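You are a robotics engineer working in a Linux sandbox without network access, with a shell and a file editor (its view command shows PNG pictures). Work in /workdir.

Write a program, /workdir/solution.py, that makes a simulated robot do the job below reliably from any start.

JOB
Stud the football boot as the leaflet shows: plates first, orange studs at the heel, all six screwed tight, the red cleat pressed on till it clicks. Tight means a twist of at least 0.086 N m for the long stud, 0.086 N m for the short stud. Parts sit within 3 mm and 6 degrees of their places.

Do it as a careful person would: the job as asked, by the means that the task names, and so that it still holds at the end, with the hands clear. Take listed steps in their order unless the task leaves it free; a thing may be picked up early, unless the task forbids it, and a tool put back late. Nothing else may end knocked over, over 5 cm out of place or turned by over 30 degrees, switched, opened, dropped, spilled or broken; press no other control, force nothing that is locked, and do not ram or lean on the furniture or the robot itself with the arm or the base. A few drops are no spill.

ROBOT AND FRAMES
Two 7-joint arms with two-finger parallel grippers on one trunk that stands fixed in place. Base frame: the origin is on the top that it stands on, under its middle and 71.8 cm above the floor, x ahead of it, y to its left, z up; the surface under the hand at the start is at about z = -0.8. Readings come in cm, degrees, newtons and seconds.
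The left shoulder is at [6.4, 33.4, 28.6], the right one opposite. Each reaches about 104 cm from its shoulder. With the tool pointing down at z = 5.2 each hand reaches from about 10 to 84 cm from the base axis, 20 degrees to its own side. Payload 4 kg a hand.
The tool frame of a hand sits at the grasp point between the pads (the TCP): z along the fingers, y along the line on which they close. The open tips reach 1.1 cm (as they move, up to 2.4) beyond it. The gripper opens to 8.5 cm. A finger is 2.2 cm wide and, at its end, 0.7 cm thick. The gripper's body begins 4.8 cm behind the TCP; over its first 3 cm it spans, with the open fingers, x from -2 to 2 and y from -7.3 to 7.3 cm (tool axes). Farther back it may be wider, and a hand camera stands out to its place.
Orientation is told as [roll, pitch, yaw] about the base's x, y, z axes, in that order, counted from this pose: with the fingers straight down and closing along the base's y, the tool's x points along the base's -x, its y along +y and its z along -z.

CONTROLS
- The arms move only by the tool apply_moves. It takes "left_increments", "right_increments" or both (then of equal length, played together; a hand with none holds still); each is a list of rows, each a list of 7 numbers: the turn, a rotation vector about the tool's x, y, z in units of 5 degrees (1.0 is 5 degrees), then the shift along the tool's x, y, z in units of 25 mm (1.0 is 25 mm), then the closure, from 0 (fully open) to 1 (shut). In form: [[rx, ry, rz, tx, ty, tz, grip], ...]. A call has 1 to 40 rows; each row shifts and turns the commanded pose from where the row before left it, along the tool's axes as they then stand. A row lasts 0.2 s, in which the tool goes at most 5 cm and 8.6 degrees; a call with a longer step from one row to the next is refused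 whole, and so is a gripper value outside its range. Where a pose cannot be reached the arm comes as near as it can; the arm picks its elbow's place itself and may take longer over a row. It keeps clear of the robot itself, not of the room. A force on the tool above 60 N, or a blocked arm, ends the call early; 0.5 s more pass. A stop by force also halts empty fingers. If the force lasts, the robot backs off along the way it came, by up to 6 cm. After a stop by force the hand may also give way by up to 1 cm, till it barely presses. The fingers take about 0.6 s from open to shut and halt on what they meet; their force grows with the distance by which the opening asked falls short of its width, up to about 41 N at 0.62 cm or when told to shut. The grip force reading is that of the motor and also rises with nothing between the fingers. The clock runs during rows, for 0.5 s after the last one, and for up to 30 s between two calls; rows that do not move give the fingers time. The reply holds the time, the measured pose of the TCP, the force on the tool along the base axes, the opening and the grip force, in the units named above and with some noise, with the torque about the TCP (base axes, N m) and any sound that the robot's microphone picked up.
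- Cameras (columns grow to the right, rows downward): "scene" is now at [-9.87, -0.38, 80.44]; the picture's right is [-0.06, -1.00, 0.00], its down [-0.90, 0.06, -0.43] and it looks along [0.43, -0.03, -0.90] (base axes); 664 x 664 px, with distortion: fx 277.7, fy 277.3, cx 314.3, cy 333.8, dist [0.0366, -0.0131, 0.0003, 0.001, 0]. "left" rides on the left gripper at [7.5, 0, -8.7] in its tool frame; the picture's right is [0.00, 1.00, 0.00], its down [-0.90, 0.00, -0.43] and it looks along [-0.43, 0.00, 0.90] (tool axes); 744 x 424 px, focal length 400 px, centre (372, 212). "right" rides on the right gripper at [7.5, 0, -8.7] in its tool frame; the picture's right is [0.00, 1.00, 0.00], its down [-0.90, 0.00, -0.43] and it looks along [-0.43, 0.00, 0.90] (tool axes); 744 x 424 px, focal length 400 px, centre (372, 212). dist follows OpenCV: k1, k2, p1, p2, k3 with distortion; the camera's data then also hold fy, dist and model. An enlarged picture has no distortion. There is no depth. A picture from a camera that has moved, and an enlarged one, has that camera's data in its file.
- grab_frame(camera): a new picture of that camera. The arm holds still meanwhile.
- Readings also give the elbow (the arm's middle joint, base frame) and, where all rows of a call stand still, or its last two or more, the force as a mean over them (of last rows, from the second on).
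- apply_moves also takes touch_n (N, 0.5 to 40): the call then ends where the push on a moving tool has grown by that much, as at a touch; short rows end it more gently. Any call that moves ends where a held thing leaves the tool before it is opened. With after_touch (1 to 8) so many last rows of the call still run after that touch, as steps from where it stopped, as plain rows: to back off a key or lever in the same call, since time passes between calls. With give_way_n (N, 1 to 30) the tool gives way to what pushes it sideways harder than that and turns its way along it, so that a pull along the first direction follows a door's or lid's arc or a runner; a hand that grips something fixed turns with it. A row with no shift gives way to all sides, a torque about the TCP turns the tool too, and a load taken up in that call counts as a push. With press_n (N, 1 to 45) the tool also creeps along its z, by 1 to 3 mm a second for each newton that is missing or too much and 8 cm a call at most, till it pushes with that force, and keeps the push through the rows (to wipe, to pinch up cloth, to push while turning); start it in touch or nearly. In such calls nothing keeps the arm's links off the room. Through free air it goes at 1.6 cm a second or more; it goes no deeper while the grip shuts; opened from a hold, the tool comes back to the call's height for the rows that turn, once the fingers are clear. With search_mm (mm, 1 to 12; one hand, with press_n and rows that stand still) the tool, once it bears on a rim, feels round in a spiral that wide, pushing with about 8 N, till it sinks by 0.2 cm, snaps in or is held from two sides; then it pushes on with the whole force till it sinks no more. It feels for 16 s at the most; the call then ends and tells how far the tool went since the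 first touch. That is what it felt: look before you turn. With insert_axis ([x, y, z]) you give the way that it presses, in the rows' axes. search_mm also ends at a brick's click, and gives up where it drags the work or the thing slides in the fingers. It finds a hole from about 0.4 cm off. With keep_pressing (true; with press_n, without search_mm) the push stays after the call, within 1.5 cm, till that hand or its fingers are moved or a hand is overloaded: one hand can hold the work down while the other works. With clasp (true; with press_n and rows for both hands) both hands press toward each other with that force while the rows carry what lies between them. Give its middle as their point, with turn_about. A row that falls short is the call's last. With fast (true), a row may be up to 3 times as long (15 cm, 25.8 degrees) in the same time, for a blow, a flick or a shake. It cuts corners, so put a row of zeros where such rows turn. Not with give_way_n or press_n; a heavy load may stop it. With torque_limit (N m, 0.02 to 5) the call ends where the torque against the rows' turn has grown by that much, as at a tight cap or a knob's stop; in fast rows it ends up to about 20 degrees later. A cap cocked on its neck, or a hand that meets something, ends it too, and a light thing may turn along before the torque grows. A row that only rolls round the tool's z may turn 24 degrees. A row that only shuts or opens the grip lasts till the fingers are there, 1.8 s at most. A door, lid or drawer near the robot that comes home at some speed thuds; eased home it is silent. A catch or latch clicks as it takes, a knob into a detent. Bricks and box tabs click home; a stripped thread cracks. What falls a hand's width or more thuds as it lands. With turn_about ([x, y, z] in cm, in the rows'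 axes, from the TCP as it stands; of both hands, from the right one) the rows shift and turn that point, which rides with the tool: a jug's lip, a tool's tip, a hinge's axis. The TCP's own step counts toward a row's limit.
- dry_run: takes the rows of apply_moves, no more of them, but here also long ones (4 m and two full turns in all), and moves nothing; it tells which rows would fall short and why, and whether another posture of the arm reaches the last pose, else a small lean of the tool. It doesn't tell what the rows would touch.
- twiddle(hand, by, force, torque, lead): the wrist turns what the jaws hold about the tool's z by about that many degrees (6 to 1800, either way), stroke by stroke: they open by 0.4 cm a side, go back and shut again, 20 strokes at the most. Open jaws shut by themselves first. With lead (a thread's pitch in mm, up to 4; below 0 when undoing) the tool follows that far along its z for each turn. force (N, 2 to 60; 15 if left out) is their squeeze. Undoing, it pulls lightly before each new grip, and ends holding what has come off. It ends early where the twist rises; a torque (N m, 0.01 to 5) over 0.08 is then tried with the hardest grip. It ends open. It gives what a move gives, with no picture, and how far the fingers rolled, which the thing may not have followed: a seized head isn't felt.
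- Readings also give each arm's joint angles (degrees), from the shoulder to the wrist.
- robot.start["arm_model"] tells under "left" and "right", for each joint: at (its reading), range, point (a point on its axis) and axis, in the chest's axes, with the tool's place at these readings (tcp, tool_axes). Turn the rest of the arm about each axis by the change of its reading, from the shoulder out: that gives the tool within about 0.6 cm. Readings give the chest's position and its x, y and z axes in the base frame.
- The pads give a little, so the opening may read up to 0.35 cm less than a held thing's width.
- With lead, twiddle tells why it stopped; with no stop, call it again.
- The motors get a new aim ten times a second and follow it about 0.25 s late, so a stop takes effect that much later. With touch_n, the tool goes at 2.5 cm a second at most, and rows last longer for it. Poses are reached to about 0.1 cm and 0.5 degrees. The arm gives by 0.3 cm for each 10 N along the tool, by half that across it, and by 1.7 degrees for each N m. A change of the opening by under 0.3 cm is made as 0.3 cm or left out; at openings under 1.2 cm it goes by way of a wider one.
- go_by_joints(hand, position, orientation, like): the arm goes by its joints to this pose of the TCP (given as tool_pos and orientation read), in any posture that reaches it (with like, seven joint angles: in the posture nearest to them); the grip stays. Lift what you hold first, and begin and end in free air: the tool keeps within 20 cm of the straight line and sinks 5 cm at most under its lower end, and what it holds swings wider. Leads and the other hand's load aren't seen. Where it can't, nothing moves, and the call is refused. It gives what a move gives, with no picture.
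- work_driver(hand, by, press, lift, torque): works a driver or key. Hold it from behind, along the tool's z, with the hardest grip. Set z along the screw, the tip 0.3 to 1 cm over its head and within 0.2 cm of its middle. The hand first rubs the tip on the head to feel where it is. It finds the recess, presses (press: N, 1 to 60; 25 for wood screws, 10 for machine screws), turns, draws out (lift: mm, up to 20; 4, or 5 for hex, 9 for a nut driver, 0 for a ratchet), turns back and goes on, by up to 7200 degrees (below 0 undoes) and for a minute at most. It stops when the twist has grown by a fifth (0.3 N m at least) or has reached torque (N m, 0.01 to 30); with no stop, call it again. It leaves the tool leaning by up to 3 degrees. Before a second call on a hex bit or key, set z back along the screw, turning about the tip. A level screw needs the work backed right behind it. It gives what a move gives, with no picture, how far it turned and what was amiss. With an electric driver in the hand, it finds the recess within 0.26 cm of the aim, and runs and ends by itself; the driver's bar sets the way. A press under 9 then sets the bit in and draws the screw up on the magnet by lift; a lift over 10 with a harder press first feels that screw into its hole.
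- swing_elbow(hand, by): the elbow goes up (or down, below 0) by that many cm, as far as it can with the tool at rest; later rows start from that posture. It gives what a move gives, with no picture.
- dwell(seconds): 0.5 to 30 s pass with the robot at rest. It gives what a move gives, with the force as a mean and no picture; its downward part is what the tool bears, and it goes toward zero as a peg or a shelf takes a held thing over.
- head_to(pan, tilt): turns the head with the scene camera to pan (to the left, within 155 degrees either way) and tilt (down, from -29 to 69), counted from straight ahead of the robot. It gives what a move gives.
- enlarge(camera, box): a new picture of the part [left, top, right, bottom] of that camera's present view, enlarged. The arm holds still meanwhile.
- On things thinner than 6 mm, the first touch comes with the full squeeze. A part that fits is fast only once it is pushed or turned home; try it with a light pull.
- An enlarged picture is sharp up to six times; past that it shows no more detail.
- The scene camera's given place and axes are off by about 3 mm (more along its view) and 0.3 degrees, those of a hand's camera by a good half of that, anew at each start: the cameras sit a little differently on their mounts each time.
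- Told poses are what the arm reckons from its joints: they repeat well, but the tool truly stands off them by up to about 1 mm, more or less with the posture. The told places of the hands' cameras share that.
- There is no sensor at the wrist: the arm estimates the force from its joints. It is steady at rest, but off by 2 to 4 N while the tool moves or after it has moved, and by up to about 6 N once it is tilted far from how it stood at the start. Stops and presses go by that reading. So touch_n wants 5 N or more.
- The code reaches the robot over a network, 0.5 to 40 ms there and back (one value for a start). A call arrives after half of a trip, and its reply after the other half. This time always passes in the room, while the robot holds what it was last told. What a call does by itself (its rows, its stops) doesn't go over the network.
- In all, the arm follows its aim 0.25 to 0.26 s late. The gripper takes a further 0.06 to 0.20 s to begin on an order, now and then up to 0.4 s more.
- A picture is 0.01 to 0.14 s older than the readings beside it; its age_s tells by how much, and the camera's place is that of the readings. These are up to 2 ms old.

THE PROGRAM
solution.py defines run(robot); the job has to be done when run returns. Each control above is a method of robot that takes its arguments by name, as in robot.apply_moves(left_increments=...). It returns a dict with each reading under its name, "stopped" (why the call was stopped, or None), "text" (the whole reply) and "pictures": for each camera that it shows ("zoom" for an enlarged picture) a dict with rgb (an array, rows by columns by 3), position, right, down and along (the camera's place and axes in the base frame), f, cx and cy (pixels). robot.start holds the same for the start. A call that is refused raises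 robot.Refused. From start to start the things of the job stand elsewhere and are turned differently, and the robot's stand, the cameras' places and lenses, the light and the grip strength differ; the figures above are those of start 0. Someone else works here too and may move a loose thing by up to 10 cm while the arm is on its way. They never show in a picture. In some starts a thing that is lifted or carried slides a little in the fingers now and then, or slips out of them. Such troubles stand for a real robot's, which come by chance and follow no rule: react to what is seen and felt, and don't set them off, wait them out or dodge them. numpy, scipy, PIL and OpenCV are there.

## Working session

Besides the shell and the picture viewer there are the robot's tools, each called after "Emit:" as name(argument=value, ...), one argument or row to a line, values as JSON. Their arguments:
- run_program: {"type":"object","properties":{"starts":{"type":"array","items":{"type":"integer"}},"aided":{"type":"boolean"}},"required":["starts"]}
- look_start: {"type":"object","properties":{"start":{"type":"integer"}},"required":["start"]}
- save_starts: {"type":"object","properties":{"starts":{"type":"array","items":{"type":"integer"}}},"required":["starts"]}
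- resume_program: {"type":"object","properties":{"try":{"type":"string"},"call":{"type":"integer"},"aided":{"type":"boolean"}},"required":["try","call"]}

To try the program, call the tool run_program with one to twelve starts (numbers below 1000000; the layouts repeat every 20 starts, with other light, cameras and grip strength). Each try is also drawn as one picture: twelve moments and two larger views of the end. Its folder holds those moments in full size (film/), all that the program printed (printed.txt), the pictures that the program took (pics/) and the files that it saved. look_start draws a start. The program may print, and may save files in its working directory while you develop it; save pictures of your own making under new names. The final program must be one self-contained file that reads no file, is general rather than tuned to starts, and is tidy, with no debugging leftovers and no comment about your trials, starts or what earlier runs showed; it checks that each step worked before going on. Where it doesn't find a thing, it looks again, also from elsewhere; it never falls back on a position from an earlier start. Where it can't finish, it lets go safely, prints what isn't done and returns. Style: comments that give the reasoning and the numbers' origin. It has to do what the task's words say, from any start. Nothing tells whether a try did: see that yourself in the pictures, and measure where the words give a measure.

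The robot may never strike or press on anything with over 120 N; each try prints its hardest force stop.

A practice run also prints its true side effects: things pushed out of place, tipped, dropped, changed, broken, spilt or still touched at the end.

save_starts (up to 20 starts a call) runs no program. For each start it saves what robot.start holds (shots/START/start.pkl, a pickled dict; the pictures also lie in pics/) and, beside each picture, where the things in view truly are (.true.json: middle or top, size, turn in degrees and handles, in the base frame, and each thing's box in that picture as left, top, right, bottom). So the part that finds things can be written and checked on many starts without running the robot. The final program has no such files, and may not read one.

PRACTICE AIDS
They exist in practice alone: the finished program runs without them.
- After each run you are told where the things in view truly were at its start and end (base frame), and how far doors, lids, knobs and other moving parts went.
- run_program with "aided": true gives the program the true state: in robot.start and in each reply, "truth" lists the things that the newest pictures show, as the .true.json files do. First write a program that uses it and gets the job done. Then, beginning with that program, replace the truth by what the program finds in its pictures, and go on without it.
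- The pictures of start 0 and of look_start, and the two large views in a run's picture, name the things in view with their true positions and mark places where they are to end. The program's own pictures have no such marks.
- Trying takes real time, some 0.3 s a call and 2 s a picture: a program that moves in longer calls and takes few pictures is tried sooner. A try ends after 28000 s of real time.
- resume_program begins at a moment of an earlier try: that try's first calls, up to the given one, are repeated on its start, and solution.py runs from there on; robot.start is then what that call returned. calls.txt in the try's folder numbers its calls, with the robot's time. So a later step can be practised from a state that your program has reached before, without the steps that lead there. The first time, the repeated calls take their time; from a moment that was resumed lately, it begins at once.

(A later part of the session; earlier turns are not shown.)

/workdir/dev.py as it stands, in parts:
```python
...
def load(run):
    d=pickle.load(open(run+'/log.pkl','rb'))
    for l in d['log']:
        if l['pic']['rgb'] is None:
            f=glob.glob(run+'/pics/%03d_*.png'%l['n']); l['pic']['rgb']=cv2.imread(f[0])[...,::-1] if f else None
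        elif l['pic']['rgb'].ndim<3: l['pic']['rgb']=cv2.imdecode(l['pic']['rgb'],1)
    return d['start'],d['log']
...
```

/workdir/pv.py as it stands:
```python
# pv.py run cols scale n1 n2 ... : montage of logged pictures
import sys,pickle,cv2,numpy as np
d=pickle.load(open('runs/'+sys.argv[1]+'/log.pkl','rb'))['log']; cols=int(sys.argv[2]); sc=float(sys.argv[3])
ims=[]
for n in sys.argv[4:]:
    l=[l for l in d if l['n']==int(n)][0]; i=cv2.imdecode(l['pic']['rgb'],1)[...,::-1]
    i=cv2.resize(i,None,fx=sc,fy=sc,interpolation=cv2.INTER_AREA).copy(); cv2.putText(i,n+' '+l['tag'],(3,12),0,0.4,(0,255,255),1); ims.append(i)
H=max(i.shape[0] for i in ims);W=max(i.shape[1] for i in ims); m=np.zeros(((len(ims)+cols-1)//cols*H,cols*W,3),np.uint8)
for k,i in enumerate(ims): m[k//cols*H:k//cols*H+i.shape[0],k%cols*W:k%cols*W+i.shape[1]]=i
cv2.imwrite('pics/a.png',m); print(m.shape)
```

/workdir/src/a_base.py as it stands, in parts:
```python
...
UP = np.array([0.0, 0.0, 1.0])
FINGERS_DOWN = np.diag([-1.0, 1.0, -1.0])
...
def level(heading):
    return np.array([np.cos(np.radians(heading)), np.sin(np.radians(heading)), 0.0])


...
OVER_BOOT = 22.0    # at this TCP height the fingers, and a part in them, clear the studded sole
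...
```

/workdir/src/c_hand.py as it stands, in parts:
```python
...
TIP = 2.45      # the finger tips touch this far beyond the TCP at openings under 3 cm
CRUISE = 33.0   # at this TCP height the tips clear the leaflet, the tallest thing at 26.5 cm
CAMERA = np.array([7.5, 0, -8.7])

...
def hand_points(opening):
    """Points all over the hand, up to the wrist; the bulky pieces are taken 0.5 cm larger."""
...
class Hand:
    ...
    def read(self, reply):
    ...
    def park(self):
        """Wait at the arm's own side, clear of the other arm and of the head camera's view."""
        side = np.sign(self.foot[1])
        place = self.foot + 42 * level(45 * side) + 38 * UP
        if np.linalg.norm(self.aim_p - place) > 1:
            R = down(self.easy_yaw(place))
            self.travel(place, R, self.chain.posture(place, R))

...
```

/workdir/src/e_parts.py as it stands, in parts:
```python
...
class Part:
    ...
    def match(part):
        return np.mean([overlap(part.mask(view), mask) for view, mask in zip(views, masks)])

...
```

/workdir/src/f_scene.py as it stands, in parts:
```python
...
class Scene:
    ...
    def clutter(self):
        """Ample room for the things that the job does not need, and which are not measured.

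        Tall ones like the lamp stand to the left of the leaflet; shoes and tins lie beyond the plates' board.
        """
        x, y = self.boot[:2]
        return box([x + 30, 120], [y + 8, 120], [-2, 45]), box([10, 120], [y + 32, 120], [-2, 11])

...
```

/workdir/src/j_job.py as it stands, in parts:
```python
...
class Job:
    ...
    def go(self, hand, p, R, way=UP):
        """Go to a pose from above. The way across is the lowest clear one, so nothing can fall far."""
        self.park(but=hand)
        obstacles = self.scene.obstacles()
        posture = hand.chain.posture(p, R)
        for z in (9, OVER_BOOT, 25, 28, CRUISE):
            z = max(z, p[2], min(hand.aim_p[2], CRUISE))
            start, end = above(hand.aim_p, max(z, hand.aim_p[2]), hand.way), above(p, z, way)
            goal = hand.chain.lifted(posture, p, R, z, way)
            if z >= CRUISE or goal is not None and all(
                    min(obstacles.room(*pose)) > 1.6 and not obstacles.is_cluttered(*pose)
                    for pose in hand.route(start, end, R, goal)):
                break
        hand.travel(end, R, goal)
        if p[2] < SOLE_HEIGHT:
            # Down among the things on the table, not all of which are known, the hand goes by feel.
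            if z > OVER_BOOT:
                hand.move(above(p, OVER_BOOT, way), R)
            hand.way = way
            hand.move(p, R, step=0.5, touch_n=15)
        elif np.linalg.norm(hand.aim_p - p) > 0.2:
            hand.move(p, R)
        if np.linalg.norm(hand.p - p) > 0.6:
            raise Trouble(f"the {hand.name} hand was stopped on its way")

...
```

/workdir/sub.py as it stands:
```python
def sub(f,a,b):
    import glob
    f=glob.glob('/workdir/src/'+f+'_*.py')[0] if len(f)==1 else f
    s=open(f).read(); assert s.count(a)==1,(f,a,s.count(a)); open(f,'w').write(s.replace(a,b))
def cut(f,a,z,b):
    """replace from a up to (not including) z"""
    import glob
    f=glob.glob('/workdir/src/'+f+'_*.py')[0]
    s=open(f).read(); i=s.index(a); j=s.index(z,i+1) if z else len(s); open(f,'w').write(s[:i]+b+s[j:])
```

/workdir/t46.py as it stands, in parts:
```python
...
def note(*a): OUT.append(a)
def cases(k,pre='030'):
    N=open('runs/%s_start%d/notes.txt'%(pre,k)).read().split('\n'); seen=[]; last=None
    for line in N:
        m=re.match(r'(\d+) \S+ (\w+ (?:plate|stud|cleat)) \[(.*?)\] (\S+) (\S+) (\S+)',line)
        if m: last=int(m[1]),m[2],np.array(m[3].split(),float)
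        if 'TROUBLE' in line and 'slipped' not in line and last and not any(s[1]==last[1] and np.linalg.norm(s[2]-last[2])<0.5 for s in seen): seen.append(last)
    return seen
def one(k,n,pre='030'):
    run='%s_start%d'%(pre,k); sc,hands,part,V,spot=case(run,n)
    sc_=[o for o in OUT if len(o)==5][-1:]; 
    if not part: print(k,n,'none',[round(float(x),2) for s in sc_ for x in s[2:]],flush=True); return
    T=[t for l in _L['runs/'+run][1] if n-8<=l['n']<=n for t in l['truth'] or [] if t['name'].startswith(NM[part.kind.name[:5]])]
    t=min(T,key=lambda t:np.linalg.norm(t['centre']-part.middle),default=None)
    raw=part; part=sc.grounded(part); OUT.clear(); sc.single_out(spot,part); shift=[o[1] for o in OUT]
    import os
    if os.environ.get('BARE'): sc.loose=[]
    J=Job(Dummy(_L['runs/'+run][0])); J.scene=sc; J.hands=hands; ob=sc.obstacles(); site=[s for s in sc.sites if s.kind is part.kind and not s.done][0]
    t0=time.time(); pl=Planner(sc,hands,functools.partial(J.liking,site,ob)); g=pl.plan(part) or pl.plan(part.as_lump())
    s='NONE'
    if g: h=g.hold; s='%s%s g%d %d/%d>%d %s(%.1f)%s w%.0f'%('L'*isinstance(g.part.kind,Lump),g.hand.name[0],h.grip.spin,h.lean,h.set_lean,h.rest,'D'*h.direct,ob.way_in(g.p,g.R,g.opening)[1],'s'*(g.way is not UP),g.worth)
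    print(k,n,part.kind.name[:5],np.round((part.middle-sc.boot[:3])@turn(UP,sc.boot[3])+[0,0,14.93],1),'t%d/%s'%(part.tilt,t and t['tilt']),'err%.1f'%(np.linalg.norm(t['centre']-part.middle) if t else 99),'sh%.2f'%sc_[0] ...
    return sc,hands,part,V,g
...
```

Emit:
run_program(
  starts=[219,211,214,118,205,201,202,207],
  aided=true,
)

```text
start 219: the program ran to its end; ended at 1903 s after 1007 calls; force stops 0; side effects: none; picture: runs/031_start219/film.png
truly, at the start (base frame, cm): football boot middle [25.3, 6.0, 7.8], turned -88.0 degrees; black stud plate middle [29.1, 25.1, 2.3], turned -94.0 degrees; blue stud plate middle [34.6, 32.8, 2.3], turned -94.0 degrees; green stud plate middle [24.6, 33.4, 2.3], turned -94.0 degrees; long stud middle [21.2, -28.6, 0.6], turned 16.0 degrees; long stud middle [39.8, -10.5, 0.6], turned 99.0 degrees; short stud middle [22.8, -23.5, 1.3], turned 121.0 degrees; short stud middle [36.8, -30.0, 0.5], turned 66.0 degrees; short stud middle [26.6, -12.0, 1.3], turned -9.0 degrees; short stud middle [31.4, -22.1, 1.3], turned 51.0 degrees; centre cleat middle [41.0, -16.0, 0.7], turned -96.0 degrees; football boot leaflet middle [51.5, -17.4, 13.0], turned -90.0 degrees; boot stud board middle [28.7, -18.0, 0.2], turned -90.0 degrees; sticker middle [36.4, 9.5, -0.2], turned -80.0 degrees; right insole middle [62.1, 20.7, 0.4], turned 6.0 degrees; left insole middle [61.7, 21.7, 0.0], turned 8.0 degrees
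truly, at the end (base frame, cm): football boot middle [25.3, 5.9, 7.8], turned -88.0 degrees; black stud plate middle [27.8, 20.0, 1.4], turned -91.0 degrees; blue stud plate middle [25.3, 2.8, 15.3], turned -89.0 degrees; green stud plate middle [28.3, 19.2, 0.3], turned 86.0 degrees; long stud middle [21.2, -28.7, 0.6], turned 15.0 degrees; long stud middle [39.8, -10.5, 0.6], turned 99.0 degrees; short stud middle [28.1, 2.8, 16.4], turned 70.0 degrees; short stud middle [36.8, -30.0, 0.5], turned 66.0 degrees; short stud middle [26.2, -7.6, 0.6], turned -169.0 degrees; short stud middle [22.7, 2.7, 16.4], turned 19.0 degrees; centre cleat middle [25.3, 7.1, 15.6], turned 97.0 degrees; lamp head middle [68.0, 49.0, 34.1], turned to 0.1 degrees (shut 0.0, open 30.0); nail brush middle [40.2, 63.0, 1.5], turned -90.0 degrees; sponge middle [31.9, 62.5, 1.4]; bar of soap middle [21.1, 61.7, 2.2], turned -96.0 degrees; lamp switch middle [73.0, 51.1, 41.4], turned to 60.0 degrees (shut 0.0, open 60.0)
truly, parts that move: lamp head turns from 0 (shut) to 30 (open) degrees: 0.1 at the start, 0.1 to 0.1 on the way, 0.1 at the end; lamp switch turns from 0 (shut) to 60 (open) degrees: 60 at the start, 60 to 60 on the way, 60 at the end; right desk drawer slides from 0 (shut) to 260 (open) mm: 0 at the start, 0 to 0 on the way, 0 at the end; left desk drawer slides from 0 (shut) to 260 (open) mm: 0 at the start, 0 to 0 on the way, 0 at the end
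Trouble: the green plate slipped out of the fingers
Trouble: the fingers cannot get at the green plate
Trouble: the fingers cannot get at the green plate
Trouble: the fingers cannot get at the green plate
Trouble: the fingers cannot get at the green plate
Trouble: the blue plate slipped out of the fingers
Trouble: the black plate slipped out of the fingers
Trouble: the fingers cannot get at the black plate
Trouble: the fingers cannot get at the black plate
Trouble: the fingers cannot get at the black plate
Trouble: the fingers cannot get at the black plate
Trouble: no loose green plate is to be seen
Trouble: no loose green plate is to be seen
Trouble: no loose green plate is to be seen
Trouble: no loose green plate is to be seen
Trouble: no loose green plate is to be seen
Trouble: the fingers cannot get at the black plate
Trouble: the fingers cannot get at the black plate
Trouble: the fingers cannot get at the black plate
Trouble: the fingers cannot get at the black plate
Trouble: the fingers cannot get at the black plate
Trouble: the red cleat slipped out of the fingers
Trouble: the short stud slipped out of the fingers
Trouble: the short stud slipped out of the fingers
Not done: the green plate (no loose green plate is to be seen).
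Not done: the black plate (the fingers cannot get at the black plate).
Not done: the first long stud on the black plate (its plate is missing).
Not done: the second long stud on the black plate (its plate is missing).
Not done: the first short stud on the green plate (its plate is missing).
Not done: the second short stud on the green plate (its plate is missing).
clock 1902.6 real 2330 cpu 272

start 211: the program ran to its end; ended at 2028 s after 1036 calls; force stops 0; side effects: none; picture: runs/031_start211/film.png
truly, at the start (base frame, cm): football boot middle [26.0, 7.2, 7.1], turned -97.0 degrees; black stud plate middle [29.4, 26.5, 1.6], turned -91.0 degrees; blue stud plate middle [34.6, 34.4, 1.6], turned -91.0 degrees; green stud plate middle [24.6, 34.6, 1.6], turned -91.0 degrees; long stud middle [19.4, -30.8, -0.2], turned -74.0 degrees; long stud middle [39.9, -10.5, -0.2], turned -88.0 degrees; short stud middle [22.2, -17.3, 0.6], turned -91.0 degrees; short stud middle [36.5, -22.6, 0.6], turned -48.0 degrees; short stud middle [21.4, -13.8, 0.6], turned 16.0 degrees; short stud middle [28.4, -20.6, 0.6], turned 168.0 degrees; centre cleat middle [33.2, -16.3, 0.6], turned 87.0 degrees; football boot leaflet middle [51.3, -17.2, 12.3], turned -93.0 degrees; sticker middle [36.6, 9.8, -1.0], turned -82.0 degrees; boot stud board middle [28.2, -17.5, -0.6], turned -91.0 degrees; stud plate board middle [29.5, 30.5, 0.0], turned -91.0 degrees
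truly, at the end (base frame, cm): football boot middle [26.0, 7.1, 7.1], turned -97.0 degrees; black stud plate middle [31.1, 19.9, -0.4], turned 71.0 degrees; blue stud plate middle [25.6, 3.9, 14.6], turned -97.0 degrees; green stud plate middle [25.0, -1.7, 14.6], turned 83.0 degrees; long stud middle [19.4, -30.8, -0.2], turned -74.0 degrees; long stud middle [39.9, -10.5, -0.2], turned -88.0 degrees; short stud middle [22.9, -1.4, 15.6], turned 17.0 degrees; short stud middle [28.3, 3.7, 15.6], turned -118.0 degrees; short stud middle [27.1, -1.8, 15.6], turned 107.0 degrees; short stud middle [22.9, 4.3, 15.6], turned 103.0 degrees; centre cleat middle [26.1, 8.3, 14.8], turned -116.0 degrees; lamp head middle [69.2, 48.4, 33.4], turned to 0.1 degrees (shut 0.0, open 30.0); nail brush middle [41.8, 63.2, 0.7], turned -91.0 degrees; sponge middle [33.8, 62.9, 0.6]; bar of soap middle [21.6, 61.3, 1.4], turned -91.0 degrees; right trainer middle [42.5, 46.6, 3.8], turned -30.0 degrees
truly, parts that move: lamp head turns from 0 (shut) to 30 (open) degrees: 0.1 at the start, 0.1 to 0.1 on the way, 0.1 at the end; left desk drawer slides from 0 (shut) to 260 (open) mm: 0 at the start, 0 to 0 on the way, 0 at the end; right desk drawer slides from 0 (shut) to 260 (open) mm: 0 at the start, 0 to 0 on the way, 0 at the end; lamp switch turns from 0 (shut) to 60 (open) degrees: 60 at the start, 60 to 60 on the way, 60 at the end; insole ball turns from -50 (shut) to 65 (open) degrees: -0 at the start, -0 to -0 on the way, -0 at the end
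Trouble: the green plate slipped out of the fingers
Trouble: the blue plate slipped out of the fingers
Trouble: the black plate slipped out of the fingers
Trouble: the fingers cannot get at the black plate
Trouble: the fingers cannot get at the black plate
Trouble: the fingers cannot get at the black plate
Trouble: the fingers cannot get at the black plate
Trouble: the fingers cannot get at the black plate
Trouble: the fingers cannot get at the black plate
Trouble: the fingers cannot get at the black plate
Trouble: the fingers cannot get at the black plate
Trouble: the fingers cannot get at the black plate
Trouble: the red cleat slipped out of the fingers
Trouble: the short stud slipped out of the fingers
Trouble: the short stud is no longer where it was
Trouble: the short stud slipped out of the fingers
Trouble: the short stud slipped out of the fingers
Trouble: the short stud slipped out of the fingers
Not done: the black plate (the fingers cannot get at the black plate).
Not done: the first long stud on the black plate (its plate is missing).
Not done: the second long stud on the black plate (its plate is missing).
clock 2028.2 real 2409 cpu 250

start 214: the program ran to its end; ended at 2178 s after 1124 calls; force stops 0; side effects: none; picture: runs/031_start214/film.png
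truly, at the start (base frame, cm): football boot middle [28.2, 5.2, 7.4], turned -91.0 degrees; black stud plate middle [33.2, 23.8, 1.9], turned -88.0 degrees; blue stud plate middle [37.8, 32.0, 1.9], turned -88.0 degrees; green stud plate middle [27.8, 31.6, 1.9], turned -88.0 degrees; long stud middle [31.5, -33.2, 0.3], turned 134.0 degrees; long stud middle [37.3, -10.4, 1.1], turned 12.0 degrees; short stud middle [30.2, -20.4, 0.9], turned 120.0 degrees; short stud middle [38.8, -29.9, 0.4], turned -19.0 degrees; short stud middle [27.1, -11.6, 0.9], turned 28.0 degrees; short stud middle [33.8, -15.6, 0.9], turned -121.0 degrees; centre cleat middle [40.6, -25.6, 0.9], turned -117.0 degrees; football boot leaflet middle [54.9, -15.1, 12.6], turned -90.0 degrees; sticker middle [39.3, 8.0, -0.6], turned -79.0 degrees; boot stud board middle [32.4, -19.7, -0.3], turned -88.0 degrees; right insole middle [64.8, 19.9, 0.0], turned 8.0 degrees; left insole middle [64.3, 20.8, -0.4], turned 10.0 degrees
truly, at the end (base frame, cm): football boot middle [28.1, 5.2, 7.4], turned -91.0 degrees; black stud plate middle [28.2, 13.9, 14.9], turned -91.0 degrees; blue stud plate middle [28.0, 2.0, 14.9], turned 89.0 degrees; green stud plate middle [27.9, -3.6, 14.9], turned 89.0 degrees; long stud middle [30.3, 13.9, 16.2], turned 64.0 degrees; long stud middle [26.4, 14.0, 16.2], turned -158.0 degrees; short stud middle [30.0, -3.7, 16.0], turned -23.0 degrees; short stud middle [25.9, -3.6, 16.0], turned 65.0 degrees; short stud middle [30.8, 1.9, 16.0], turned 72.0 degrees; short stud middle [25.4, 2.0, 16.0], turned -152.0 degrees; centre cleat middle [28.2, 6.4, 15.2], turned -90.0 degrees; nail brush middle [41.7, 61.6, 1.0], turned -88.0 degrees; sponge middle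 [33.7, 60.9, 1.0]; lamp head middle [69.8, 48.2, 33.7], turned to 0.1 degrees (shut 0.0, open 30.0); bar of soap middle [21.9, 60.0, 1.8], turned -96.0 degrees; soap dish middle [21.9, 60.0, 0.5], turned -96.0 degrees
truly, parts that move: lamp head turns from 0 (shut) to 30 (open) degrees: 0.1 at the start, 0.1 to 0.1 on the way, 0.1 at the end; left desk drawer slides from 0 (shut) to 260 (open) mm: 0 at the start, 0 to 0 on the way, 0 at the end; right desk drawer slides from 0 (shut) to 260 (open) mm: 0 at the start, 0 to 0 on the way, 0 at the end; lamp switch turns from 0 (shut) to 60 (open) degrees: 60 at the start, 60 to 60 on the way, 60 at the end; insole ball turns from -50 (shut) to 65 (open) degrees: -0 at the start, -0 to -0 on the way, -0 at the end
Trouble: the green plate slipped out of the fingers
Trouble: the blue plate slipped out of the fingers
Trouble: the black plate slipped out of the fingers
Trouble: the red cleat slipped out of the fingers
Trouble: the long stud slipped out of the fingers
Trouble: the long stud slipped out of the fingers
Trouble: the short stud slipped out of the fingers
Trouble: the short stud slipped out of the fingers
Trouble: the short stud slipped out of the fingers
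Trouble: the short stud slipped out of the fingers
clock 2177.6 real 2824 cpu 230

start 118: the program ran to its end; ended at 1709 s after 897 calls; force stops 0; side effects: none; picture: runs/031_start118/film.png
truly, at the start (base frame, cm): football boot middle [26.3, 7.1, 7.3], turned -90.0 degrees; black stud plate middle [29.4, 25.6, 1.8], turned -92.0 degrees; blue stud plate middle [34.7, 33.4, 1.8], turned -92.0 degrees; green stud plate middle [24.7, 33.7, 1.8], turned -92.0 degrees; long stud middle [23.7, -27.5, 1.0], turned 2.0 degrees; long stud middle [34.2, -12.6, 1.0], turned -92.0 degrees; short stud middle [21.9, -21.7, 0.8], turned 174.0 degrees; short stud middle [37.3, -27.8, 0.8], turned -21.0 degrees; short stud middle [22.2, -12.2, 0.8], turned -92.0 degrees; short stud middle [27.9, -14.0, 0.8], turned 153.0 degrees; centre cleat middle [38.8, -19.2, 0.5], turned 169.0 degrees; football boot leaflet middle [50.8, -18.6, 12.5], turned -92.0 degrees; boot stud board middle [28.0, -18.4, -0.4], turned -92.0 degrees; sticker middle [36.6, 8.8, -0.8], turned -82.0 degrees; stud plate board middle [29.6, 29.6, 0.2], turned -92.0 degrees
truly, at the end (base frame, cm): football boot middle [26.3, 7.1, 7.3], turned -90.0 degrees; black stud plate middle [26.3, 19.5, 0.9], turned -129.0 degrees; blue stud plate middle [26.4, 3.8, 14.8], turned -90.0 degrees; green stud plate middle [30.7, 15.9, 1.5], turned -147.0 degrees; long stud middle [23.7, -27.5, 1.0], turned 2.0 degrees; long stud middle [34.2, -12.6, 1.0], turned -92.0 degrees; short stud middle [23.7, 3.8, 15.8], turned 157.0 degrees; short stud middle [37.3, -27.8, 0.8], turned -21.0 degrees; short stud middle [29.1, 3.9, 15.8], turned 119.0 degrees; short stud middle [27.0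, -4.2, 15.0], turned 150.0 degrees; centre cleat middle [26.3, 8.3, 15.0], turned -32.0 degrees; sponge middle [34.1, 61.9, 0.8]; nail brush middle [42.1, 62.2, 0.9], turned -92.0 degrees; lamp head middle [69.4, 47.2, 33.6], turned to 0.1 degrees (shut 0.0, open 30.0); bar of soap middle [21.3, 62.8, 1.7], turned -90.0 degrees; right trainer middle [42.7, 45.5, 4.0], turned -31.0 degrees
truly, parts that move: lamp head turns from 0 (shut) to 30 (open) degrees: 0.1 at the start, 0.1 to 0.1 on the way, 0.1 at the end; lamp switch turns from 0 (shut) to 60 (open) degrees: 60 at the start, 60 to 60 on the way, 60 at the end; left desk drawer slides from 0 (shut) to 260 (open) mm: 0 at the start, 0 to 0 on the way, 0 at the end; right desk drawer slides from 0 (shut) to 260 (open) mm: 0 at the start, 0 to 0 on the way, 0 at the end; insole ball turns from -50 (shut) to 65 (open) degrees: -0 at the start, -0 to -0 on the way, -0 at the end
Trouble: the green plate slipped out of the fingers
Trouble: the fingers cannot get at the green plate
Trouble: the fingers cannot get at the green plate
Trouble: the fingers cannot get at the green plate
Trouble: the fingers cannot get at the green plate
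Trouble: the blue plate slipped out of the fingers
Trouble: the black plate slipped out of the fingers
Trouble: the fingers cannot get at the black plate
Trouble: the fingers cannot get at the black plate
Trouble: the fingers cannot get at the black plate
Trouble: the fingers cannot get at the black plate
Trouble: the fingers cannot get at the green plate
Trouble: the fingers cannot get at the green plate
Trouble: the fingers cannot get at the green plate
Trouble: the fingers cannot get at the green plate
Trouble: the fingers cannot get at the green plate
Trouble: the fingers cannot get at the black plate
Trouble: the fingers cannot get at the black plate
Trouble: the fingers cannot get at the black plate
Trouble: the fingers cannot get at the black plate
Trouble: no loose black plate is to be seen
Trouble: the red cleat slipped out of the fingers
Trouble: the short stud slipped out of the fingers
Trouble: the short stud slipped out of the fingers
Not done: the green plate (the fingers cannot get at the green plate).
Not done: the black plate (no loose black plate is to be seen).
Not done: the first long stud on the black plate (its plate is missing).
Not done: the second long stud on the black plate (its plate is missing).
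Not done: the first short stud on the green plate (its plate is missing).
Not done: the second short stud on the green plate (its plate is missing).
clock 1709.2 real 2107 cpu 266

start 205: the program ran to its end; ended at 2115 s after 1060 calls; force stops 0; side effects: none; picture: runs/031_start205/film.png
truly, at the start (base frame, cm): football boot middle [24.2, -0.2, 8.0], turned -100.0 degrees; black stud plate middle [28.3, 18.5, 2.5], turned -94.0 degrees; blue stud plate middle [33.9, 26.1, 2.5], turned -94.0 degrees; green stud plate middle [24.0, 26.9, 2.5], turned -94.0 degrees; long stud middle [22.8, -32.4, 1.7], turned 171.0 degrees; long stud middle [37.3, -24.0, 0.8], turned -93.0 degrees; short stud middle [17.3, -28.5, 1.5], turned -79.0 degrees; short stud middle [32.3, -33.4, 1.5], turned 119.0 degrees; short stud middle [19.5, -18.9, 1.5], turned -94.0 degrees; short stud middle [26.3, -30.7, 1.5], turned 93.0 degrees; centre cleat middle [34.8, -28.3, 1.5], turned -36.0 degrees; football boot leaflet middle [47.8, -26.6, 13.2], turned -94.0 degrees; boot stud board middle [25.1, -25.4, 0.3], turned -94.0 degrees
truly, at the end (base frame, cm): football boot middle [24.2, -0.2, 8.0], turned -100.0 degrees; black stud plate middle [28.4, 18.4, 2.5], turned -91.0 degrees; blue stud plate middle [23.7, -3.3, 15.5], turned -100.0 degrees; green stud plate middle [24.6, 20.2, 2.0], turned -89.0 degrees; long stud middle [23.3, -32.7, 1.7], turned 169.0 degrees; long stud middle [37.3, -24.0, 0.8], turned -93.0 degrees; short stud middle [21.0, -2.9, 16.6], turned -124.0 degrees; short stud middle [32.7, -34.0, 1.5], turned 117.0 degrees; short stud middle [26.4, -3.8, 16.6], turned 171.0 degrees; centre cleat middle [24.4, 1.0,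 15.8], turned -64.0 degrees; sponge middle [34.6, 54.6, 1.6]; nail brush middle [42.6, 54.5, 1.6], turned -94.0 degrees; bar of soap middle [20.1, 54.4, 2.4], turned -92.0 degrees; soap dish middle [20.1, 54.4, 1.1], turned -92.0 degrees; lamp head middle [69.2, 38.4, 34.3], turned to 0.1 degrees (shut 0.0, open 30.0); right trainer middle [42.5, 37.9, 4.7], turned -33.0 degrees
truly, parts that move: lamp head turns from 0 (shut) to 30 (open) degrees: 0.1 at the start, 0.1 to 0.1 on the way, 0.1 at the end; right desk drawer slides from 0 (shut) to 260 (open) mm: 0 at the start, 0 to 0 on the way, 0 at the end; left desk drawer slides from 0 (shut) to 260 (open) mm: 0 at the start, 0 to 0 on the way, 0 at the end; lamp switch turns from 0 (shut) to 60 (open) degrees: 60 at the start, 60 to 60 on the way, 60 at the end
Trouble: the green plate slipped out of the fingers
Trouble: no loose green plate is to be seen
Trouble: no loose green plate is to be seen
Trouble: no loose green plate is to be seen
Trouble: no loose green plate is to be seen
Trouble: the blue plate slipped out of the fingers
Trouble: the fingers cannot get at the black plate
Trouble: the fingers cannot get at the black plate
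Trouble: the fingers cannot get at the black plate
Trouble: the fingers cannot get at the black plate
Trouble: the fingers cannot get at the black plate
Trouble: no loose green plate is to be seen
Trouble: no loose green plate is to be seen
Trouble: no loose green plate is to be seen
Trouble: no loose green plate is to be seen
Trouble: no loose green plate is to be seen
Trouble: the fingers cannot get at the black plate
Trouble: the fingers cannot get at the black plate
Trouble: the fingers cannot get at the black plate
Trouble: the fingers cannot get at the black plate
Trouble: the fingers cannot get at the black plate
Trouble: the red cleat slipped out of the fingers
Trouble: the red cleat did not go on
Trouble: the short stud slipped out of the fingers
Trouble: the short stud slipped out of the fingers
Not done: the green plate (no loose green plate is to be seen).
Not done: the black plate (the fingers cannot get at the black plate).
Not done: the first long stud on the black plate (its plate is missing).
Not done: the second long stud on the black plate (its plate is missing).
Not done: the first short stud on the green plate (its plate is missing).
Not done: the second short stud on the green plate (its plate is missing).
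clock 2114.7 real 2582 cpu 322

start 201: the program ran to its end; ended at 3301 s after 1622 calls; force stops 0; side effects: lamp was pushed out of place; picture: runs/031_start201/film.png
truly, at the start (base frame, cm): football boot middle [23.5, 3.2, 8.0], turned -85.0 degrees; black stud plate middle [26.3, 21.7, 2.5], turned -88.0 degrees; blue stud plate middle [31.1, 29.9, 2.5], turned -88.0 degrees; green stud plate middle [21.1, 29.5, 2.5], turned -88.0 degrees; long stud middle [27.6, -34.8, 0.9], turned -16.0 degrees; long stud middle [34.1, -14.6, 1.7], turned -85.0 degrees; short stud middle [23.0, -18.9, 1.5], turned -18.0 degrees; short stud middle [38.5, -31.6, 0.7], turned 170.0 degrees; short stud middle [25.4, -13.6, 1.5], turned 153.0 degrees; short stud middle [28.6, -21.1, 1.5], turned -85.0 degrees; centre cleat middle [33.5, -23.3, 1.5], turned -170.0 degrees; football boot leaflet middle [51.6, -24.3, 13.2], turned -87.0 degrees; sticker middle [34.0, 7.0, -0.1], turned -76.0 degrees; boot stud board middle [28.6, -21.1, 0.3], turned -85.0 degrees; right insole middle [58.7, 20.3, 0.5], turned 11.0 degrees; left insole middle [58.1, 21.1, 0.1], turned 13.0 degrees
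truly, at the end (base frame, cm): football boot middle [23.5, 3.1, 8.0], turned -85.0 degrees; black stud plate middle [27.0, 13.5, 2.2], turned -132.0 degrees; blue stud plate middle [23.8, -0.1, 15.5], turned -85.0 degrees; green stud plate middle [24.2, -5.7, 15.5], turned 95.0 degrees; long stud middle [27.6, -34.8, 0.9], turned -16.0 degrees; long stud middle [34.5, -14.3, 1.7], turned -97.0 degrees; short stud middle [21.1, -0.3, 16.5], turned -17.0 degrees; short stud middle [22.1, -5.8, 16.5], turned -16.0 degrees; short stud middle [11.6, -32.8, 0.7], turned -168.0 degrees; short stud middle [26.5, 0.2, 16.5], turned -65.0 degrees; centre cleat middle [23.4, 4.3, 15.7], turned -109.0 degrees; lamp head middle [66.1, 40.8, 34.2], turned to 0.5 degrees (shut 0.0, open 30.0); lamp switch middle [68.2, 45.9, 41.6], turned to 60.0 degrees (shut 0.0, open 60.0); right trainer middle [35.8, 44.1, 4.7], turned -24.0 degrees; wash bowl middle [51.6, 55.8, 4.4], turned -85.0 degrees; yellow toothbrush middle [50.7, 30.0, 0.7], turned 20.0 degrees
truly, parts that move: lamp head turns from 0 (shut) to 30 (open) degrees: 0.1 at the start, 0.1 to 0.5 on the way, 0.5 at the end; lamp switch turns from 0 (shut) to 60 (open) degrees: 60 at the start, 60 to 60 on the way, 60 at the end; right desk drawer slides from 0 (shut) to 260 (open) mm: 0 at the start, 0 to 0 on the way, 0 at the end; left desk drawer slides from 0 (shut) to 260 (open) mm: 0 at the start, 0 to 0 on the way, 0 at the end
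Trouble: the green plate slipped out of the fingers
Trouble: the blue plate slipped out of the fingers
Trouble: the fingers met something beside the blue plate
Trouble: the black plate slipped out of the fingers
Trouble: no loose black plate is to be seen
Trouble: no loose black plate is to be seen
Trouble: no loose black plate is to be seen
Trouble: no loose black plate is to be seen
Trouble: no loose black plate is to be seen
Trouble: no loose black plate is to be seen
Trouble: no loose black plate is to be seen
Trouble: no loose black plate is to be seen
Trouble: no loose black plate is to be seen
Trouble: the red cleat slipped out of the fingers
Trouble: the short stud slipped out of the fingers
Trouble: the short stud slipped out of the fingers
Trouble: the short stud is no longer where it was
Trouble: the short stud slipped out of the fingers
Trouble: the short stud did not go on
Trouble: the fingers met something beside the short stud
Trouble: the short stud slipped out of the fingers
Trouble: no loose short stud is to be seen
Trouble: no loose short stud is to be seen
d.easy_yaw(at), CRUISE))
  File "solution.py", line 1700, in go
    self.park(but=hand)
  File "solution.py", line 1696, in park
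    hand.park()
  File "solution.py", line 667, in park
    self.travel(place, R, self.chain.posture(place, R))
  File "solution.py", line 655, in travel
    stopped = self.play(self.route(self.aim_p, p, R, goal))
  File "solution.py", line 2217, in play
    if NOW[1]>3300: raise RuntimeError('time')
RuntimeError: time

clock 3301.2 real 3866 cpu 451

start 202: the program ran to its end; ended at 2727 s after 1369 calls; force stops 0; side effects: none; picture: runs/031_start202/film.png
truly, at the start (base frame, cm): football boot middle [27.5, 6.1, 8.1], turned -103.0 degrees; black stud plate middle [33.0, 24.8, 2.5], turned -97.0 degrees; blue stud plate middle [39.0, 32.1, 2.5], turned -97.0 degrees; green stud plate middle [29.0, 33.3, 2.5], turned -97.0 degrees; long stud middle [19.0, -30.8, 1.0], turned -142.0 degrees; long stud middle [32.9, -12.9, 1.8], turned -61.0 degrees; short stud middle [22.8, -20.8, 1.5], turned -175.0 degrees; short stud middle [35.2, -28.4, 1.5], turned 54.0 degrees; short stud middle [24.0, -16.3, 1.5], turned -22.0 degrees; short stud middle [29.9, -20.0, 1.5], turned 40.0 degrees; centre cleat middle [33.6, -19.7, 1.6], turned -97.0 degrees; football boot leaflet middle [50.2, -21.7, 13.2], turned -99.0 degrees; boot stud board middle [27.7, -18.9, 0.4], turned -97.0 degrees; sticker middle [38.7, 7.4, 0.0], turned -87.0 degrees
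truly, at the end (base frame, cm): football boot middle [27.5, 6.1, 8.1], turned -103.0 degrees; black stud plate middle [29.6, 14.7, 15.5], turned -104.0 degrees; blue stud plate middle [26.7, 3.0, 15.5], turned -104.0 degrees; green stud plate middle [25.5, -2.4, 15.5], turned -103.0 degrees; long stud middle [27.7, 15.2, 16.9], turned -170.0 degrees; long stud middle [31.5, 14.3, 16.9], turned 10.0 degrees; short stud middle [23.4, -1.9, 16.6], turned 105.0 degrees; short stud middle [29.4, 2.4, 16.6], turned -172.0 degrees; short stud middle [24.1, 3.7, 16.6], turned -79.0 degrees; short stud middle [27.5, -2.9, 16.6], turned -125.0 degrees; centre cleat middle [27.8, 7.3, 15.8], turned -121.0 degrees; bar of soap middle [26.6, 62.4, 2.4], turned -103.0 degrees; sponge middle [40.9, 60.6, 1.6]; nail brush middle [48.9, 60.1, 1.7], turned -97.0 degrees; soap dish middle [26.6, 62.4, 1.2], turned -103.0 degrees; black tin lid middle [27.9, 47.5, 1.7], turned -65.0 degrees
truly, parts that move: right desk drawer slides from 0 (shut) to 260 (open) mm: 0 at the start, 0 to 0 on the way, 0 at the end; lamp head turns from 0 (shut) to 30 (open) degrees: 0.1 at the start, 0.1 to 0.1 on the way, 0.1 at the end; left desk drawer slides from 0 (shut) to 260 (open) mm: 0 at the start, 0 to 0 on the way, 0 at the end; lamp switch turns from 0 (shut) to 60 (open) degrees: 60 at the start, 60 to 60 on the way, 60 at the end
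Trouble: the green plate slipped out of the fingers
Trouble: the blue plate slipped out of the fingers
Trouble: the black plate slipped out of the fingers
Trouble: the red cleat slipped out of the fingers
Trouble: the long stud slipped out of the fingers
Trouble: the long stud slipped out of the fingers
Trouble: the long stud is no longer where it was
Trouble: the short stud slipped out of the fingers
Trouble: the short stud slipped out of the fingers
Trouble: the short stud is no longer where it was
Trouble: the fingers missed the short stud
Trouble: the short stud is no longer where it was
Trouble: the short stud slipped out of the fingers
Trouble: the short stud did not go on
Trouble: the short stud slipped out of the fingers
Trouble: the short stud did not go on
clock 2727.2 real 3299 cpu 294

start 207: the program ran to its end; ended at 2296 s after 1304 calls; force stops 0; side effects: boot cleat on the floor; picture: runs/031_start207/film.png
truly, at the start (base frame, cm): football boot middle [30.0, 2.0, 7.8], turned -91.0 degrees; black stud plate middle [32.1, 20.2, 2.3], turned -92.0 degrees; blue stud plate middle [37.3, 28.0, 2.3], turned -92.0 degrees; green stud plate middle [27.3, 28.3, 2.3], turned -92.0 degrees; long stud middle [23.9, -27.5, 1.5], turned -137.0 degrees; long stud middle [40.9, -16.9, 1.5], turned 121.0 degrees; short stud middle [25.4, -23.0, 1.3], turned -91.0 degrees; short stud middle [37.2, -29.2, 1.3], turned -91.0 degrees; short stud middle [28.5, -19.1, 1.3], turned -91.0 degrees; short stud middle [31.4, -23.1, 1.3], turned -91.0 degrees; centre cleat middle [37.0, -20.8, 1.3], turned 149.0 degrees; football boot leaflet middle [53.5, -18.6, 13.0], turned -90.0 degrees; right insole middle [65.5, 15.0, 0.4], turned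 5.0 degrees; left insole middle [65.0, 15.9, -0.1], turned 7.0 degrees; boot stud board middle [31.4, -23.1, 0.1], turned -91.0 degrees; yellow toothbrush middle [56.1, 25.1, 0.5], turned -6.0 degrees
truly, at the end (base frame, cm): football boot middle [30.0, 2.0, 7.8], turned -91.0 degrees; black stud plate middle [30.1, 10.7, 15.3], turned -91.0 degrees; blue stud plate middle [29.9, -1.1, 15.3], turned -91.0 degrees; green stud plate middle [29.8, -6.8, 15.3], turned 89.0 degrees; long stud middle [28.2, 10.8, 16.6], turned -106.0 degrees; long stud middle [32.1, 10.7, 16.6], turned -112.0 degrees; short stud middle [32.6, -1.3, 16.3], turned -118.0 degrees; short stud middle [27.7, -6.8, 16.3], turned -113.0 degrees; short stud middle [31.9, -6.9, 16.3], turned -114.0 degrees; short stud middle [27.2, -1.2, 16.3], turned -25.0 degrees; sponge middle [34.7, 57.5, 1.3]; nail brush middle [44.3, 57.7, 1.4], turned -91.0 degrees; bar of soap middle [21.5, 57.8, 2.2], turned -96.0 degrees; soap dish middle [21.5, 57.8, 0.9], turned -96.0 degrees; lamp head middle [71.8, 43.1, 34.1], turned to 0.1 degrees (shut 0.0, open 30.0); black tin lid middle [23.9, 44.2, 1.4], turned -125.0 degrees
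truly, parts that move: lamp head turns from 0 (shut) to 30 (open) degrees: 0.1 at the start, 0.1 to 0.1 on the way, 0.1 at the end; left desk drawer slides from 0 (shut) to 260 (open) mm: 0 at the start, 0 to 0 on the way, 0 at the end; right desk drawer slides from 0 (shut) to 260 (open) mm: 0 at the start, 0 to 0 on the way, 0 at the end; lamp switch turns from 0 (shut) to 60 (open) degrees: 60 at the start, 60 to 60 on the way, 60 at the end
Trouble: the green plate slipped out of the fingers
Trouble: the blue plate slipped out of the fingers
Trouble: no loose black plate is to be seen
Trouble: the black plate slipped out of the fingers
Trouble: the red cleat slipped out of the fingers
Trouble: no loose red cleat is to be seen
Trouble: no loose red cleat is to be seen
Trouble: no loose red cleat is to be seen
Trouble: no loose red cleat is to be seen
Trouble: no loose red cleat is to be seen
Trouble: no loose red cleat is to be seen
Trouble: no loose red cleat is to be seen
Trouble: no loose red cleat is to be seen
Trouble: no loose red cleat is to be seen
Trouble: the long stud slipped out of the fingers
Trouble: the long stud slipped out of the fingers
Trouble: the long stud slipped out of the fingers
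Trouble: the short stud slipped out of the fingers
Trouble: the short stud slipped out of the fingers
Trouble: the short stud slipped out of the fingers
Trouble: the short stud slipped out of the fingers
Trouble: the short stud is no longer where it was
Not done: the red cleat (no loose red cleat is to be seen).
clock 2295.6 real 2687 cpu 161
```

```bash
cd /workdir && python - <<'E'
import pickle
L=pickle.load(open('runs/031_start201/log.pkl','rb'))['log']; last=None
for l in L:
    for t in l['truth'] or []:
        if t['name']=='lamp head' and t['centre']!=last: last=t['centre']; print(l['n'],l['tag'],last)
E
grep -E " (apply|go_by|swing) l " runs/031_start201/trace.txt | awk '$1>215 && $1<300' | cut -c1-70 | awk '{print $1,$3,$5,$6,$7}' | tr '\n' ';'; grep -E "^2[2-9][0-9] " runs/031_start201/notes.txt | grep -E "black plate|loose|TEXT" | cut -c1-200 | head -20
```

```text
7  [62.1, 48.9, 34.3]
1382 measure short stud [66.1, 40.8, 34.2]
216 apply 2 [36.26,20.07,33.1] [0.1,0.1,119.9];217 apply 7 [30.9,30.0,33.08] [0.0,0.0,91.6];218 apply 5 [30.93,29.97,22.02] [0.0,0.0,91.6];219 apply 28 {'touch_n': 15};221 apply 3 [30.91,29.99,7.3] [0.0,0.0,91.6];222 apply 2 [30.91,29.99,6.87] [0.0,0.0,91.6];223 apply 2 [30.97,29.99,6.63] [0.0,0.0,91.6];224 apply 2 [30.99,30.0,6.33] [0.0,0.0,91.6];225 apply 2 [30.93,29.99,6.18] [0.0,0.0,91.6];226 apply 11 {'touch_n': 5};227 apply 2 [30.95,30.02,4.76] [0.0,0.0,91.6];228 apply 8 {'touch_n': 12};229 apply 7 [30.89,30.0,21.71] [0.0,0.0,91.7];230 apply 11 [23.89,0.03,21.66] [-0.2,0.0,94.6];231 apply 2 [23.89,0.03,21.66] [-0.2,0.0,94.6];232 apply 3 [23.86,0.03,24.69] [-0.2,0.0,94.6];233 apply 2 [23.86,0.03,24.69] [-0.2,0.0,94.6];234 apply 5 [23.86,0.03,27.72] [-0.2,0.1,94.6];235 apply 5 [23.84,0.08,38.12] [-0.3,0.1,94.6];236 apply 21 [35.51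,62.78,37.88] [0.2,0.1,-134.9];240 apply 26 [25.28,7.42,33.12] [-0.1,0.2,40.2];241 apply 2 [25.3,7.43,33.11] [-0.1,0.2,40.2];243 apply 12 [40.62,4.75,33.03] [0.1,-0.2,120.0];245 apply 2 [40.7,4.73,33.03] [0.1,-0.1,120.0];246 apply 17 [35.11,19.13,33.03] [0.1,-20.0,-127.6];247 apply 5 [35.08,19.13,21.97] [0.0,-20.1,-127.7];248 apply 32 {'touch_n': 15};250 apply 3 [33.25,16.76,5.37] [0.1,-20.1,-127.8];251 apply 2 [33.22,16.8,5.04] [0.1,-20.1,-127.7];252 apply 2 [33.22,16.73,4.73] [0.1,-20.0,-127.7];253 apply 2 [33.16,16.73,4.43] [0.1,-20.1,-127.7];254 apply 2 [33.18,16.62,4.31] [0.1,-20.1,-127.8];255 apply 11 {'touch_n': 5};256 apply 18 {'touch_n': 5};257 apply 8 [35.03,19.12,21.99] [0.1,-20.0,-127.7];258 apply 7 [35.07,19.16,38.02] [0.1,-20.0,-127.7];259 apply 14 [35.63,62.76,37.92] [0.1,-0.3,-134.9];263 apply 26 [25.33,7.43,32.95] [0.1,0.0,40.1];264 apply 2 [25.3,7.36,32.92] [0.2,0.1,40.1];266 apply 12 [40.68,4.61,32.89] [0.0,0.0,120.1];268 apply 2 [40.67,4.62,32.91] [-0.1,0.0,120.0];269 apply 6 [35.9,12.05,32.96] [-7.3,-25.4,146.0];270 apply 5 [35.9,12.2,22.02] [-7.1,-25.0,146.4];271 apply 32 {'touch_n': 15};273 apply 3 [33.4,15.0,5.41] [-7.1,-25.1,146.4];274 apply 2 [33.42,15.14,5.16] [-7.1,-25.0,146.4];275 apply 2 [33.33,15.21,4.86] [-7.1,-25.0,146.4];276 apply 2 [33.35,15.18,4.57] [-7.1,-25.0,146.4];277 apply 2 [33.24,15.29,4.38] [-7.1,-25.0,146.4];278 apply 11 {'touch_n': 5};279 apply 2 [33.04,15.52,3.03] [-7.1,-25.0,146.4];280 apply 8 {'touch_n': 12};281 apply 7 [35.8,12.18,21.54] [-7.1,-25.0,146.4];282 apply 8 [24.2,0.13,21.47] [0.3,-20.1,-175.3];284 apply 3 [24.1,0.12,20.07] [0.2,-20.1,-175.3];285 apply 2 [24.14,0.03,19.66] [0.3,-20.1,-175.3];286 apply 2 [24.11,0.03,19.38] [0.3,-20.1,-175.4];287 apply 2 [24.13,0.06,19.12] [0.2,-20.1,-175.3];288 apply 2 [24.1,0.08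,18.9] [0.2,-20.1,-175.3];289 apply 15 {'touch_n': 5};290 apply 11 {'touch_n': 6};292 apply 16 {'touch_n': 5};293 apply 2 [24.13,-0.02,17.55] [-0.2,-20.1,-175.2];294 apply 4 [24.14,-0.03,20.05] [-0.2,-20.0,-175.3];295 apply 3 [24.09,0.01,25.01] [-0.2,-20.0,-175.3];296 apply 4 [25.17,0.26,24.98] [0.2,0.0,-175.5];297 apply 2 [25.18,0.26,24.97] [0.2,0.0,-175.5];299 apply 2 [23.75,0.07,24.97] [0.2,0.1,-175.5];230 454s TEXT ['heard: thud']
239 468s loose [('black', 20.1, -4.6, 0.6), ('red c', 33.6, -23.2, 1.2), ('long ', 27.2, -34.2, 0.6), ('long ', 33.6, -14.3, 1.2), ('short', 38.7, -31.3, 0.6), ('short', 22.5, -18.6, 1.2), ('short', 2
262 512s loose [('black', 20.1, -4.3, 0.6), ('red c', 33.6, -23.2, 1.2), ('long ', 27.2, -34.2, 0.6), ('long ', 33.6, -14.3, 1.2), ('short', 38.7, -31.3, 0.6), ('short', 24.8, -13.3, 1.2), ('short', 2
```

```bash
cd /workdir && cat > t50.py <<'E'
exec(open('dev.py').read())
run='runs/031_start201'; L=pickle.load(open(run+'/log.pkl','rb'))['log']
print([l['n'] for l in L for t in l['truth'] or [] if t['name']=='lamp head' and t['centre'][0]<63][-1])
lamp=np.array([62.1,48.9,34.3]); out=[]
for line in open(run+'/trace.txt'):
    m=re.match(r'(\d+) \S+ (\w+) l (\d+) (?:\{.*?\})? (\[.*?\]) (\[.*?\])',line)
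    if m and int(m[1])<1383:
        p=np.array(eval(m[4])); R=Rotation.from_euler('xyz',eval(m[5]),True).as_matrix()@FINGERS_DOWN
        d=np.linalg.norm(hand_points(8.5)@R.T+p-lamp,axis=1).min()
        if d<14 or int(m[1])>1368: out.append((m[1],m[2],m[3],m[4],m[5],round(d)))
print(*out[-22:],sep='\n')
E
python t50.py; python pv.py 031_start201 2 0.8 7 1382
```

```text
1371
('1370', 'apply', '7', '[41.82,60.3,33.06]', '[0.0,0.0,-20.1]', 19)
('1372', 'apply', '29', '[44.51,-4.26,32.95]', '[-0.3,-0.1,136.1]', 49)
('1373', 'apply', '2', '[44.53,-4.22,32.98]', '[-0.2,-0.1,136.1]', 49)
('1375', 'apply', '3', '[44.48,-4.24,38.04]', '[-0.2,0.0,136.2]', 49)
('1376', 'apply', '22', '[35.65,62.69,38.0]', '[0.3,0.1,-135.0]', 23)
(531, 1190, 3)
```

```bash
cd /workdir && python - <<'E'
from sub import *
sub('c','''CAMERA = np.array''','''ALOFT = 48.0    # and at this one the lamp too
CAMERA = np.array''')
sub('c','the tips clear the leaflet, the tallest thing at 26.5 cm','the tips clear the leaflet, which is 26.5 cm tall')
sub('c','42 * level(45 * side) + 38 * UP','42 * level(45 * side) + ALOFT * UP')
sub('j','for z in (9, OVER_BOOT, 25, 28, CRUISE):','for z in (9, OVER_BOOT, 25, 28, CRUISE, ALOFT):')
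sub('j','if z >= CRUISE or goal','if z >= ALOFT or goal')
sub('f','[-2, 45]','[-2, 43]')
sub('t46.py',"pre='030'):\n    N=","pre='031'):\n    N=")
sub('t46.py',"pre='030'):\n    run=","pre='031'):\n    run=")
sub('t46.py',"flush=True); return\n","flush=True); return sc,hands,part,V,None\n")
E
for k in 219 211 118 205 201; do echo == $k; grep -E "^[0-9]+ \S+ ((green|black) plate \[|TROUBLE.*plate)" runs/031_start$k/notes.txt | cut -d' ' -f1,3- | sed 's/TROUBLE the fingers/T/; s/ plate//' | awk '{k=$2 $3 int($4) int($5)} !(k in s){s[k]=1; print}' | cut -c1-70 | head -16; done
```

```text
== 219
67 green [24.67 33.44 2.23] 0.0 0.85 0.9
86 TROUBLE the green slipped out of the fingers
98 green [28.33 19.33 0.13] 179.86 0.91 0.95
98 T cannot get at the green
116 green [28.3 19.31 0.06] 179.91 0.92 0.95
277 black [29.16 25.17 2.2 ] 0.0 0.75 0.86
306 black [30.77 42.55 4.26] 19.09 0.17 0.15
312 black [ 48.63 2.9 -13.3 ] 108.85 0.23 0.38
319 black [27.85 20.02 1.2 ] 0.0 0.73 0.82
328 black [44.09 48.88 2.11] 84.49 0.21 0.46
336 black [20.86 -1.46 2.02] 157.97 0.18 0.99
355 black [ 46.76 49.64 -13.76] 87.3 0.16 0.26
371 black [55.45 41.06 -1.61] 44.23 0.24 0.61
390 green [30.29 18.4 2.14] 91.4 0.27 0.22
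413 TROUBLE no loose green is to be seen
425 green [30.25 18.52 1.81] 92.52 0.29 0.27
== 211
65 green [24.57 34.65 1.44] 0.0 0.89 0.89
82 TROUBLE the green slipped out of the fingers
95 green [42.06 34.02 -0.17] 9.11 0.91 0.83
226 black [29.26 26.49 1.39] 0.0 0.83 0.86
255 black [22.79 44.97 3.38] 92.56 0.19 0.89
260 black [19.94 2.87 -0.21] 80.07 0.5 0.8
269 black [29.16 -3.55 -3.34] 143.29 0.06 0.56
282 black [31.09 19.95 -0.63] 178.46 0.92 0.93
282 T cannot get at the black
291 black [46.75 40.97 -9.2 ] 89.0 0.15 0.58
296 black [44.96 3.69 -8.18] 95.39 0.13 0.07
303 black [36.86 8.08 -3.52] 83.75 0.22 0.24
312 black [ 37.88 -13.52 -1.56] 83.22 0.49 0.0
321 black [31.07 19.95 -0.67] 178.61 0.9 0.93
336 black [9.44 1.36 0.39] 119.51 0.07 0.67
345 black [31.06 19.98 -0.67] 178.48 0.9 0.94
== 118
63 green [24.66 33.69 1.8 ] 0.0 0.85 0.9
83 TROUBLE the green slipped out of the fingers
98 green [30.26 16.8 1.5 ] 0.0 0.79 0.97
98 T cannot get at the green
110 green [30.23 16.82 1.37] 0.0 0.85 0.98
135 green [30.28 16.8 1.52] 0.0 0.86 0.97
224 black [29.42 25.55 1.77] 0.0 0.8 0.87
253 black [41.59 44.1 4.4 ] 160.15 0.27 0.51
260 black [21.76 -0.72 -0.53] 170.42 0.26 0.92
271 black [ 40.62 -19.5 -5.77] 96.2 0.37 0.35
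283 black [26.26 19.41 0.82] 23.69 0.78 0.94
292 black [33.11 41. -3.44] 135.0 0.15 0.29
301 black [28.23 -6.35 -9.2 ] 11.59 0.12 0.35
313 black [26.31 19.42 0.97] 23.92 0.74 0.93
322 black [42.25 48.84 0.73] 92.67 0.37 0.31
331 black [ 42.81 -13.8 3.31] 88.02 0.16 0.52
== 205
63 green [23.99 26.83 2.42] 0.0 0.62 0.88
83 TROUBLE the green slipped out of the fingers
95 green [24.61 20.32 1.65] 90.57 0.6 0.3
99 green [35.97 50.82 -6.51] 157.76 0.14 0.95
117 green [34.98 52.74 -5.47] 16.41 0.29 0.92
131 TROUBLE no loose green is to be seen
140 green [24.62 20.27 1.9 ] 90.51 0.61 0.3
144 green [35.99 51.62 -7.4 ] 8.91 0.2 0.9
180 green [24.57 20.26 1.81] 90.53 0.61 0.3
184 green [36.02 51.71 -7.44] 8.96 0.2 0.89
201 green [35.23 52.99 -6.15] 163.23 0.28 0.91
228 green [35.97 51.78 -7.53] 8.54 0.22 0.89
245 green [35.06 53.29 -5.42] 15.23 0.2 0.91
346 black [28.45 18.42 2.43] 0.0 0.73 0.86
346 T cannot get at the black
355 black [28.39 18.42 2.42] 0.0 0.79 0.86
== 201
63 green [20.93 29.64 2.35] 0.0 0.89 0.89
81 TROUBLE the green slipped out of the fingers
96 green [32.18 8.11 0.41] 169.36 0.85 0.94
125 green [ 23.21 -27.53 1.12] 179.04 0.93 0.87
156 green [ 24.26 -29. 1.2 ] 0.0 0.89 0.88
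256 T met something beside the blue
315 black [26.25 21.86 2.42] 0.0 0.82 0.87
344 black [35.64 40.18 0.31] 91.53 0.22 0.25
352 black [19.53 -4.3 0.46] 167.63 0.25 0.97
362 black [26.92 16.42 -0.95] 96.5 0.19 0.38
377 black [15.8 39.04 -1.6 ] 84.41 0.19 0.66
391 black [ 24.71 -53.51 -0.18] 154.89 0.16 0.67
400 black [31.19 45.76 4.34] 41.19 0.19 0.71
400 TROUBLE no loose black is to be seen
410 black [36.43 40.22 -4.03] 90.94 0.19 0.08
417 black [19.52 -4.29 0.5 ] 167.54 0.24 0.97
```

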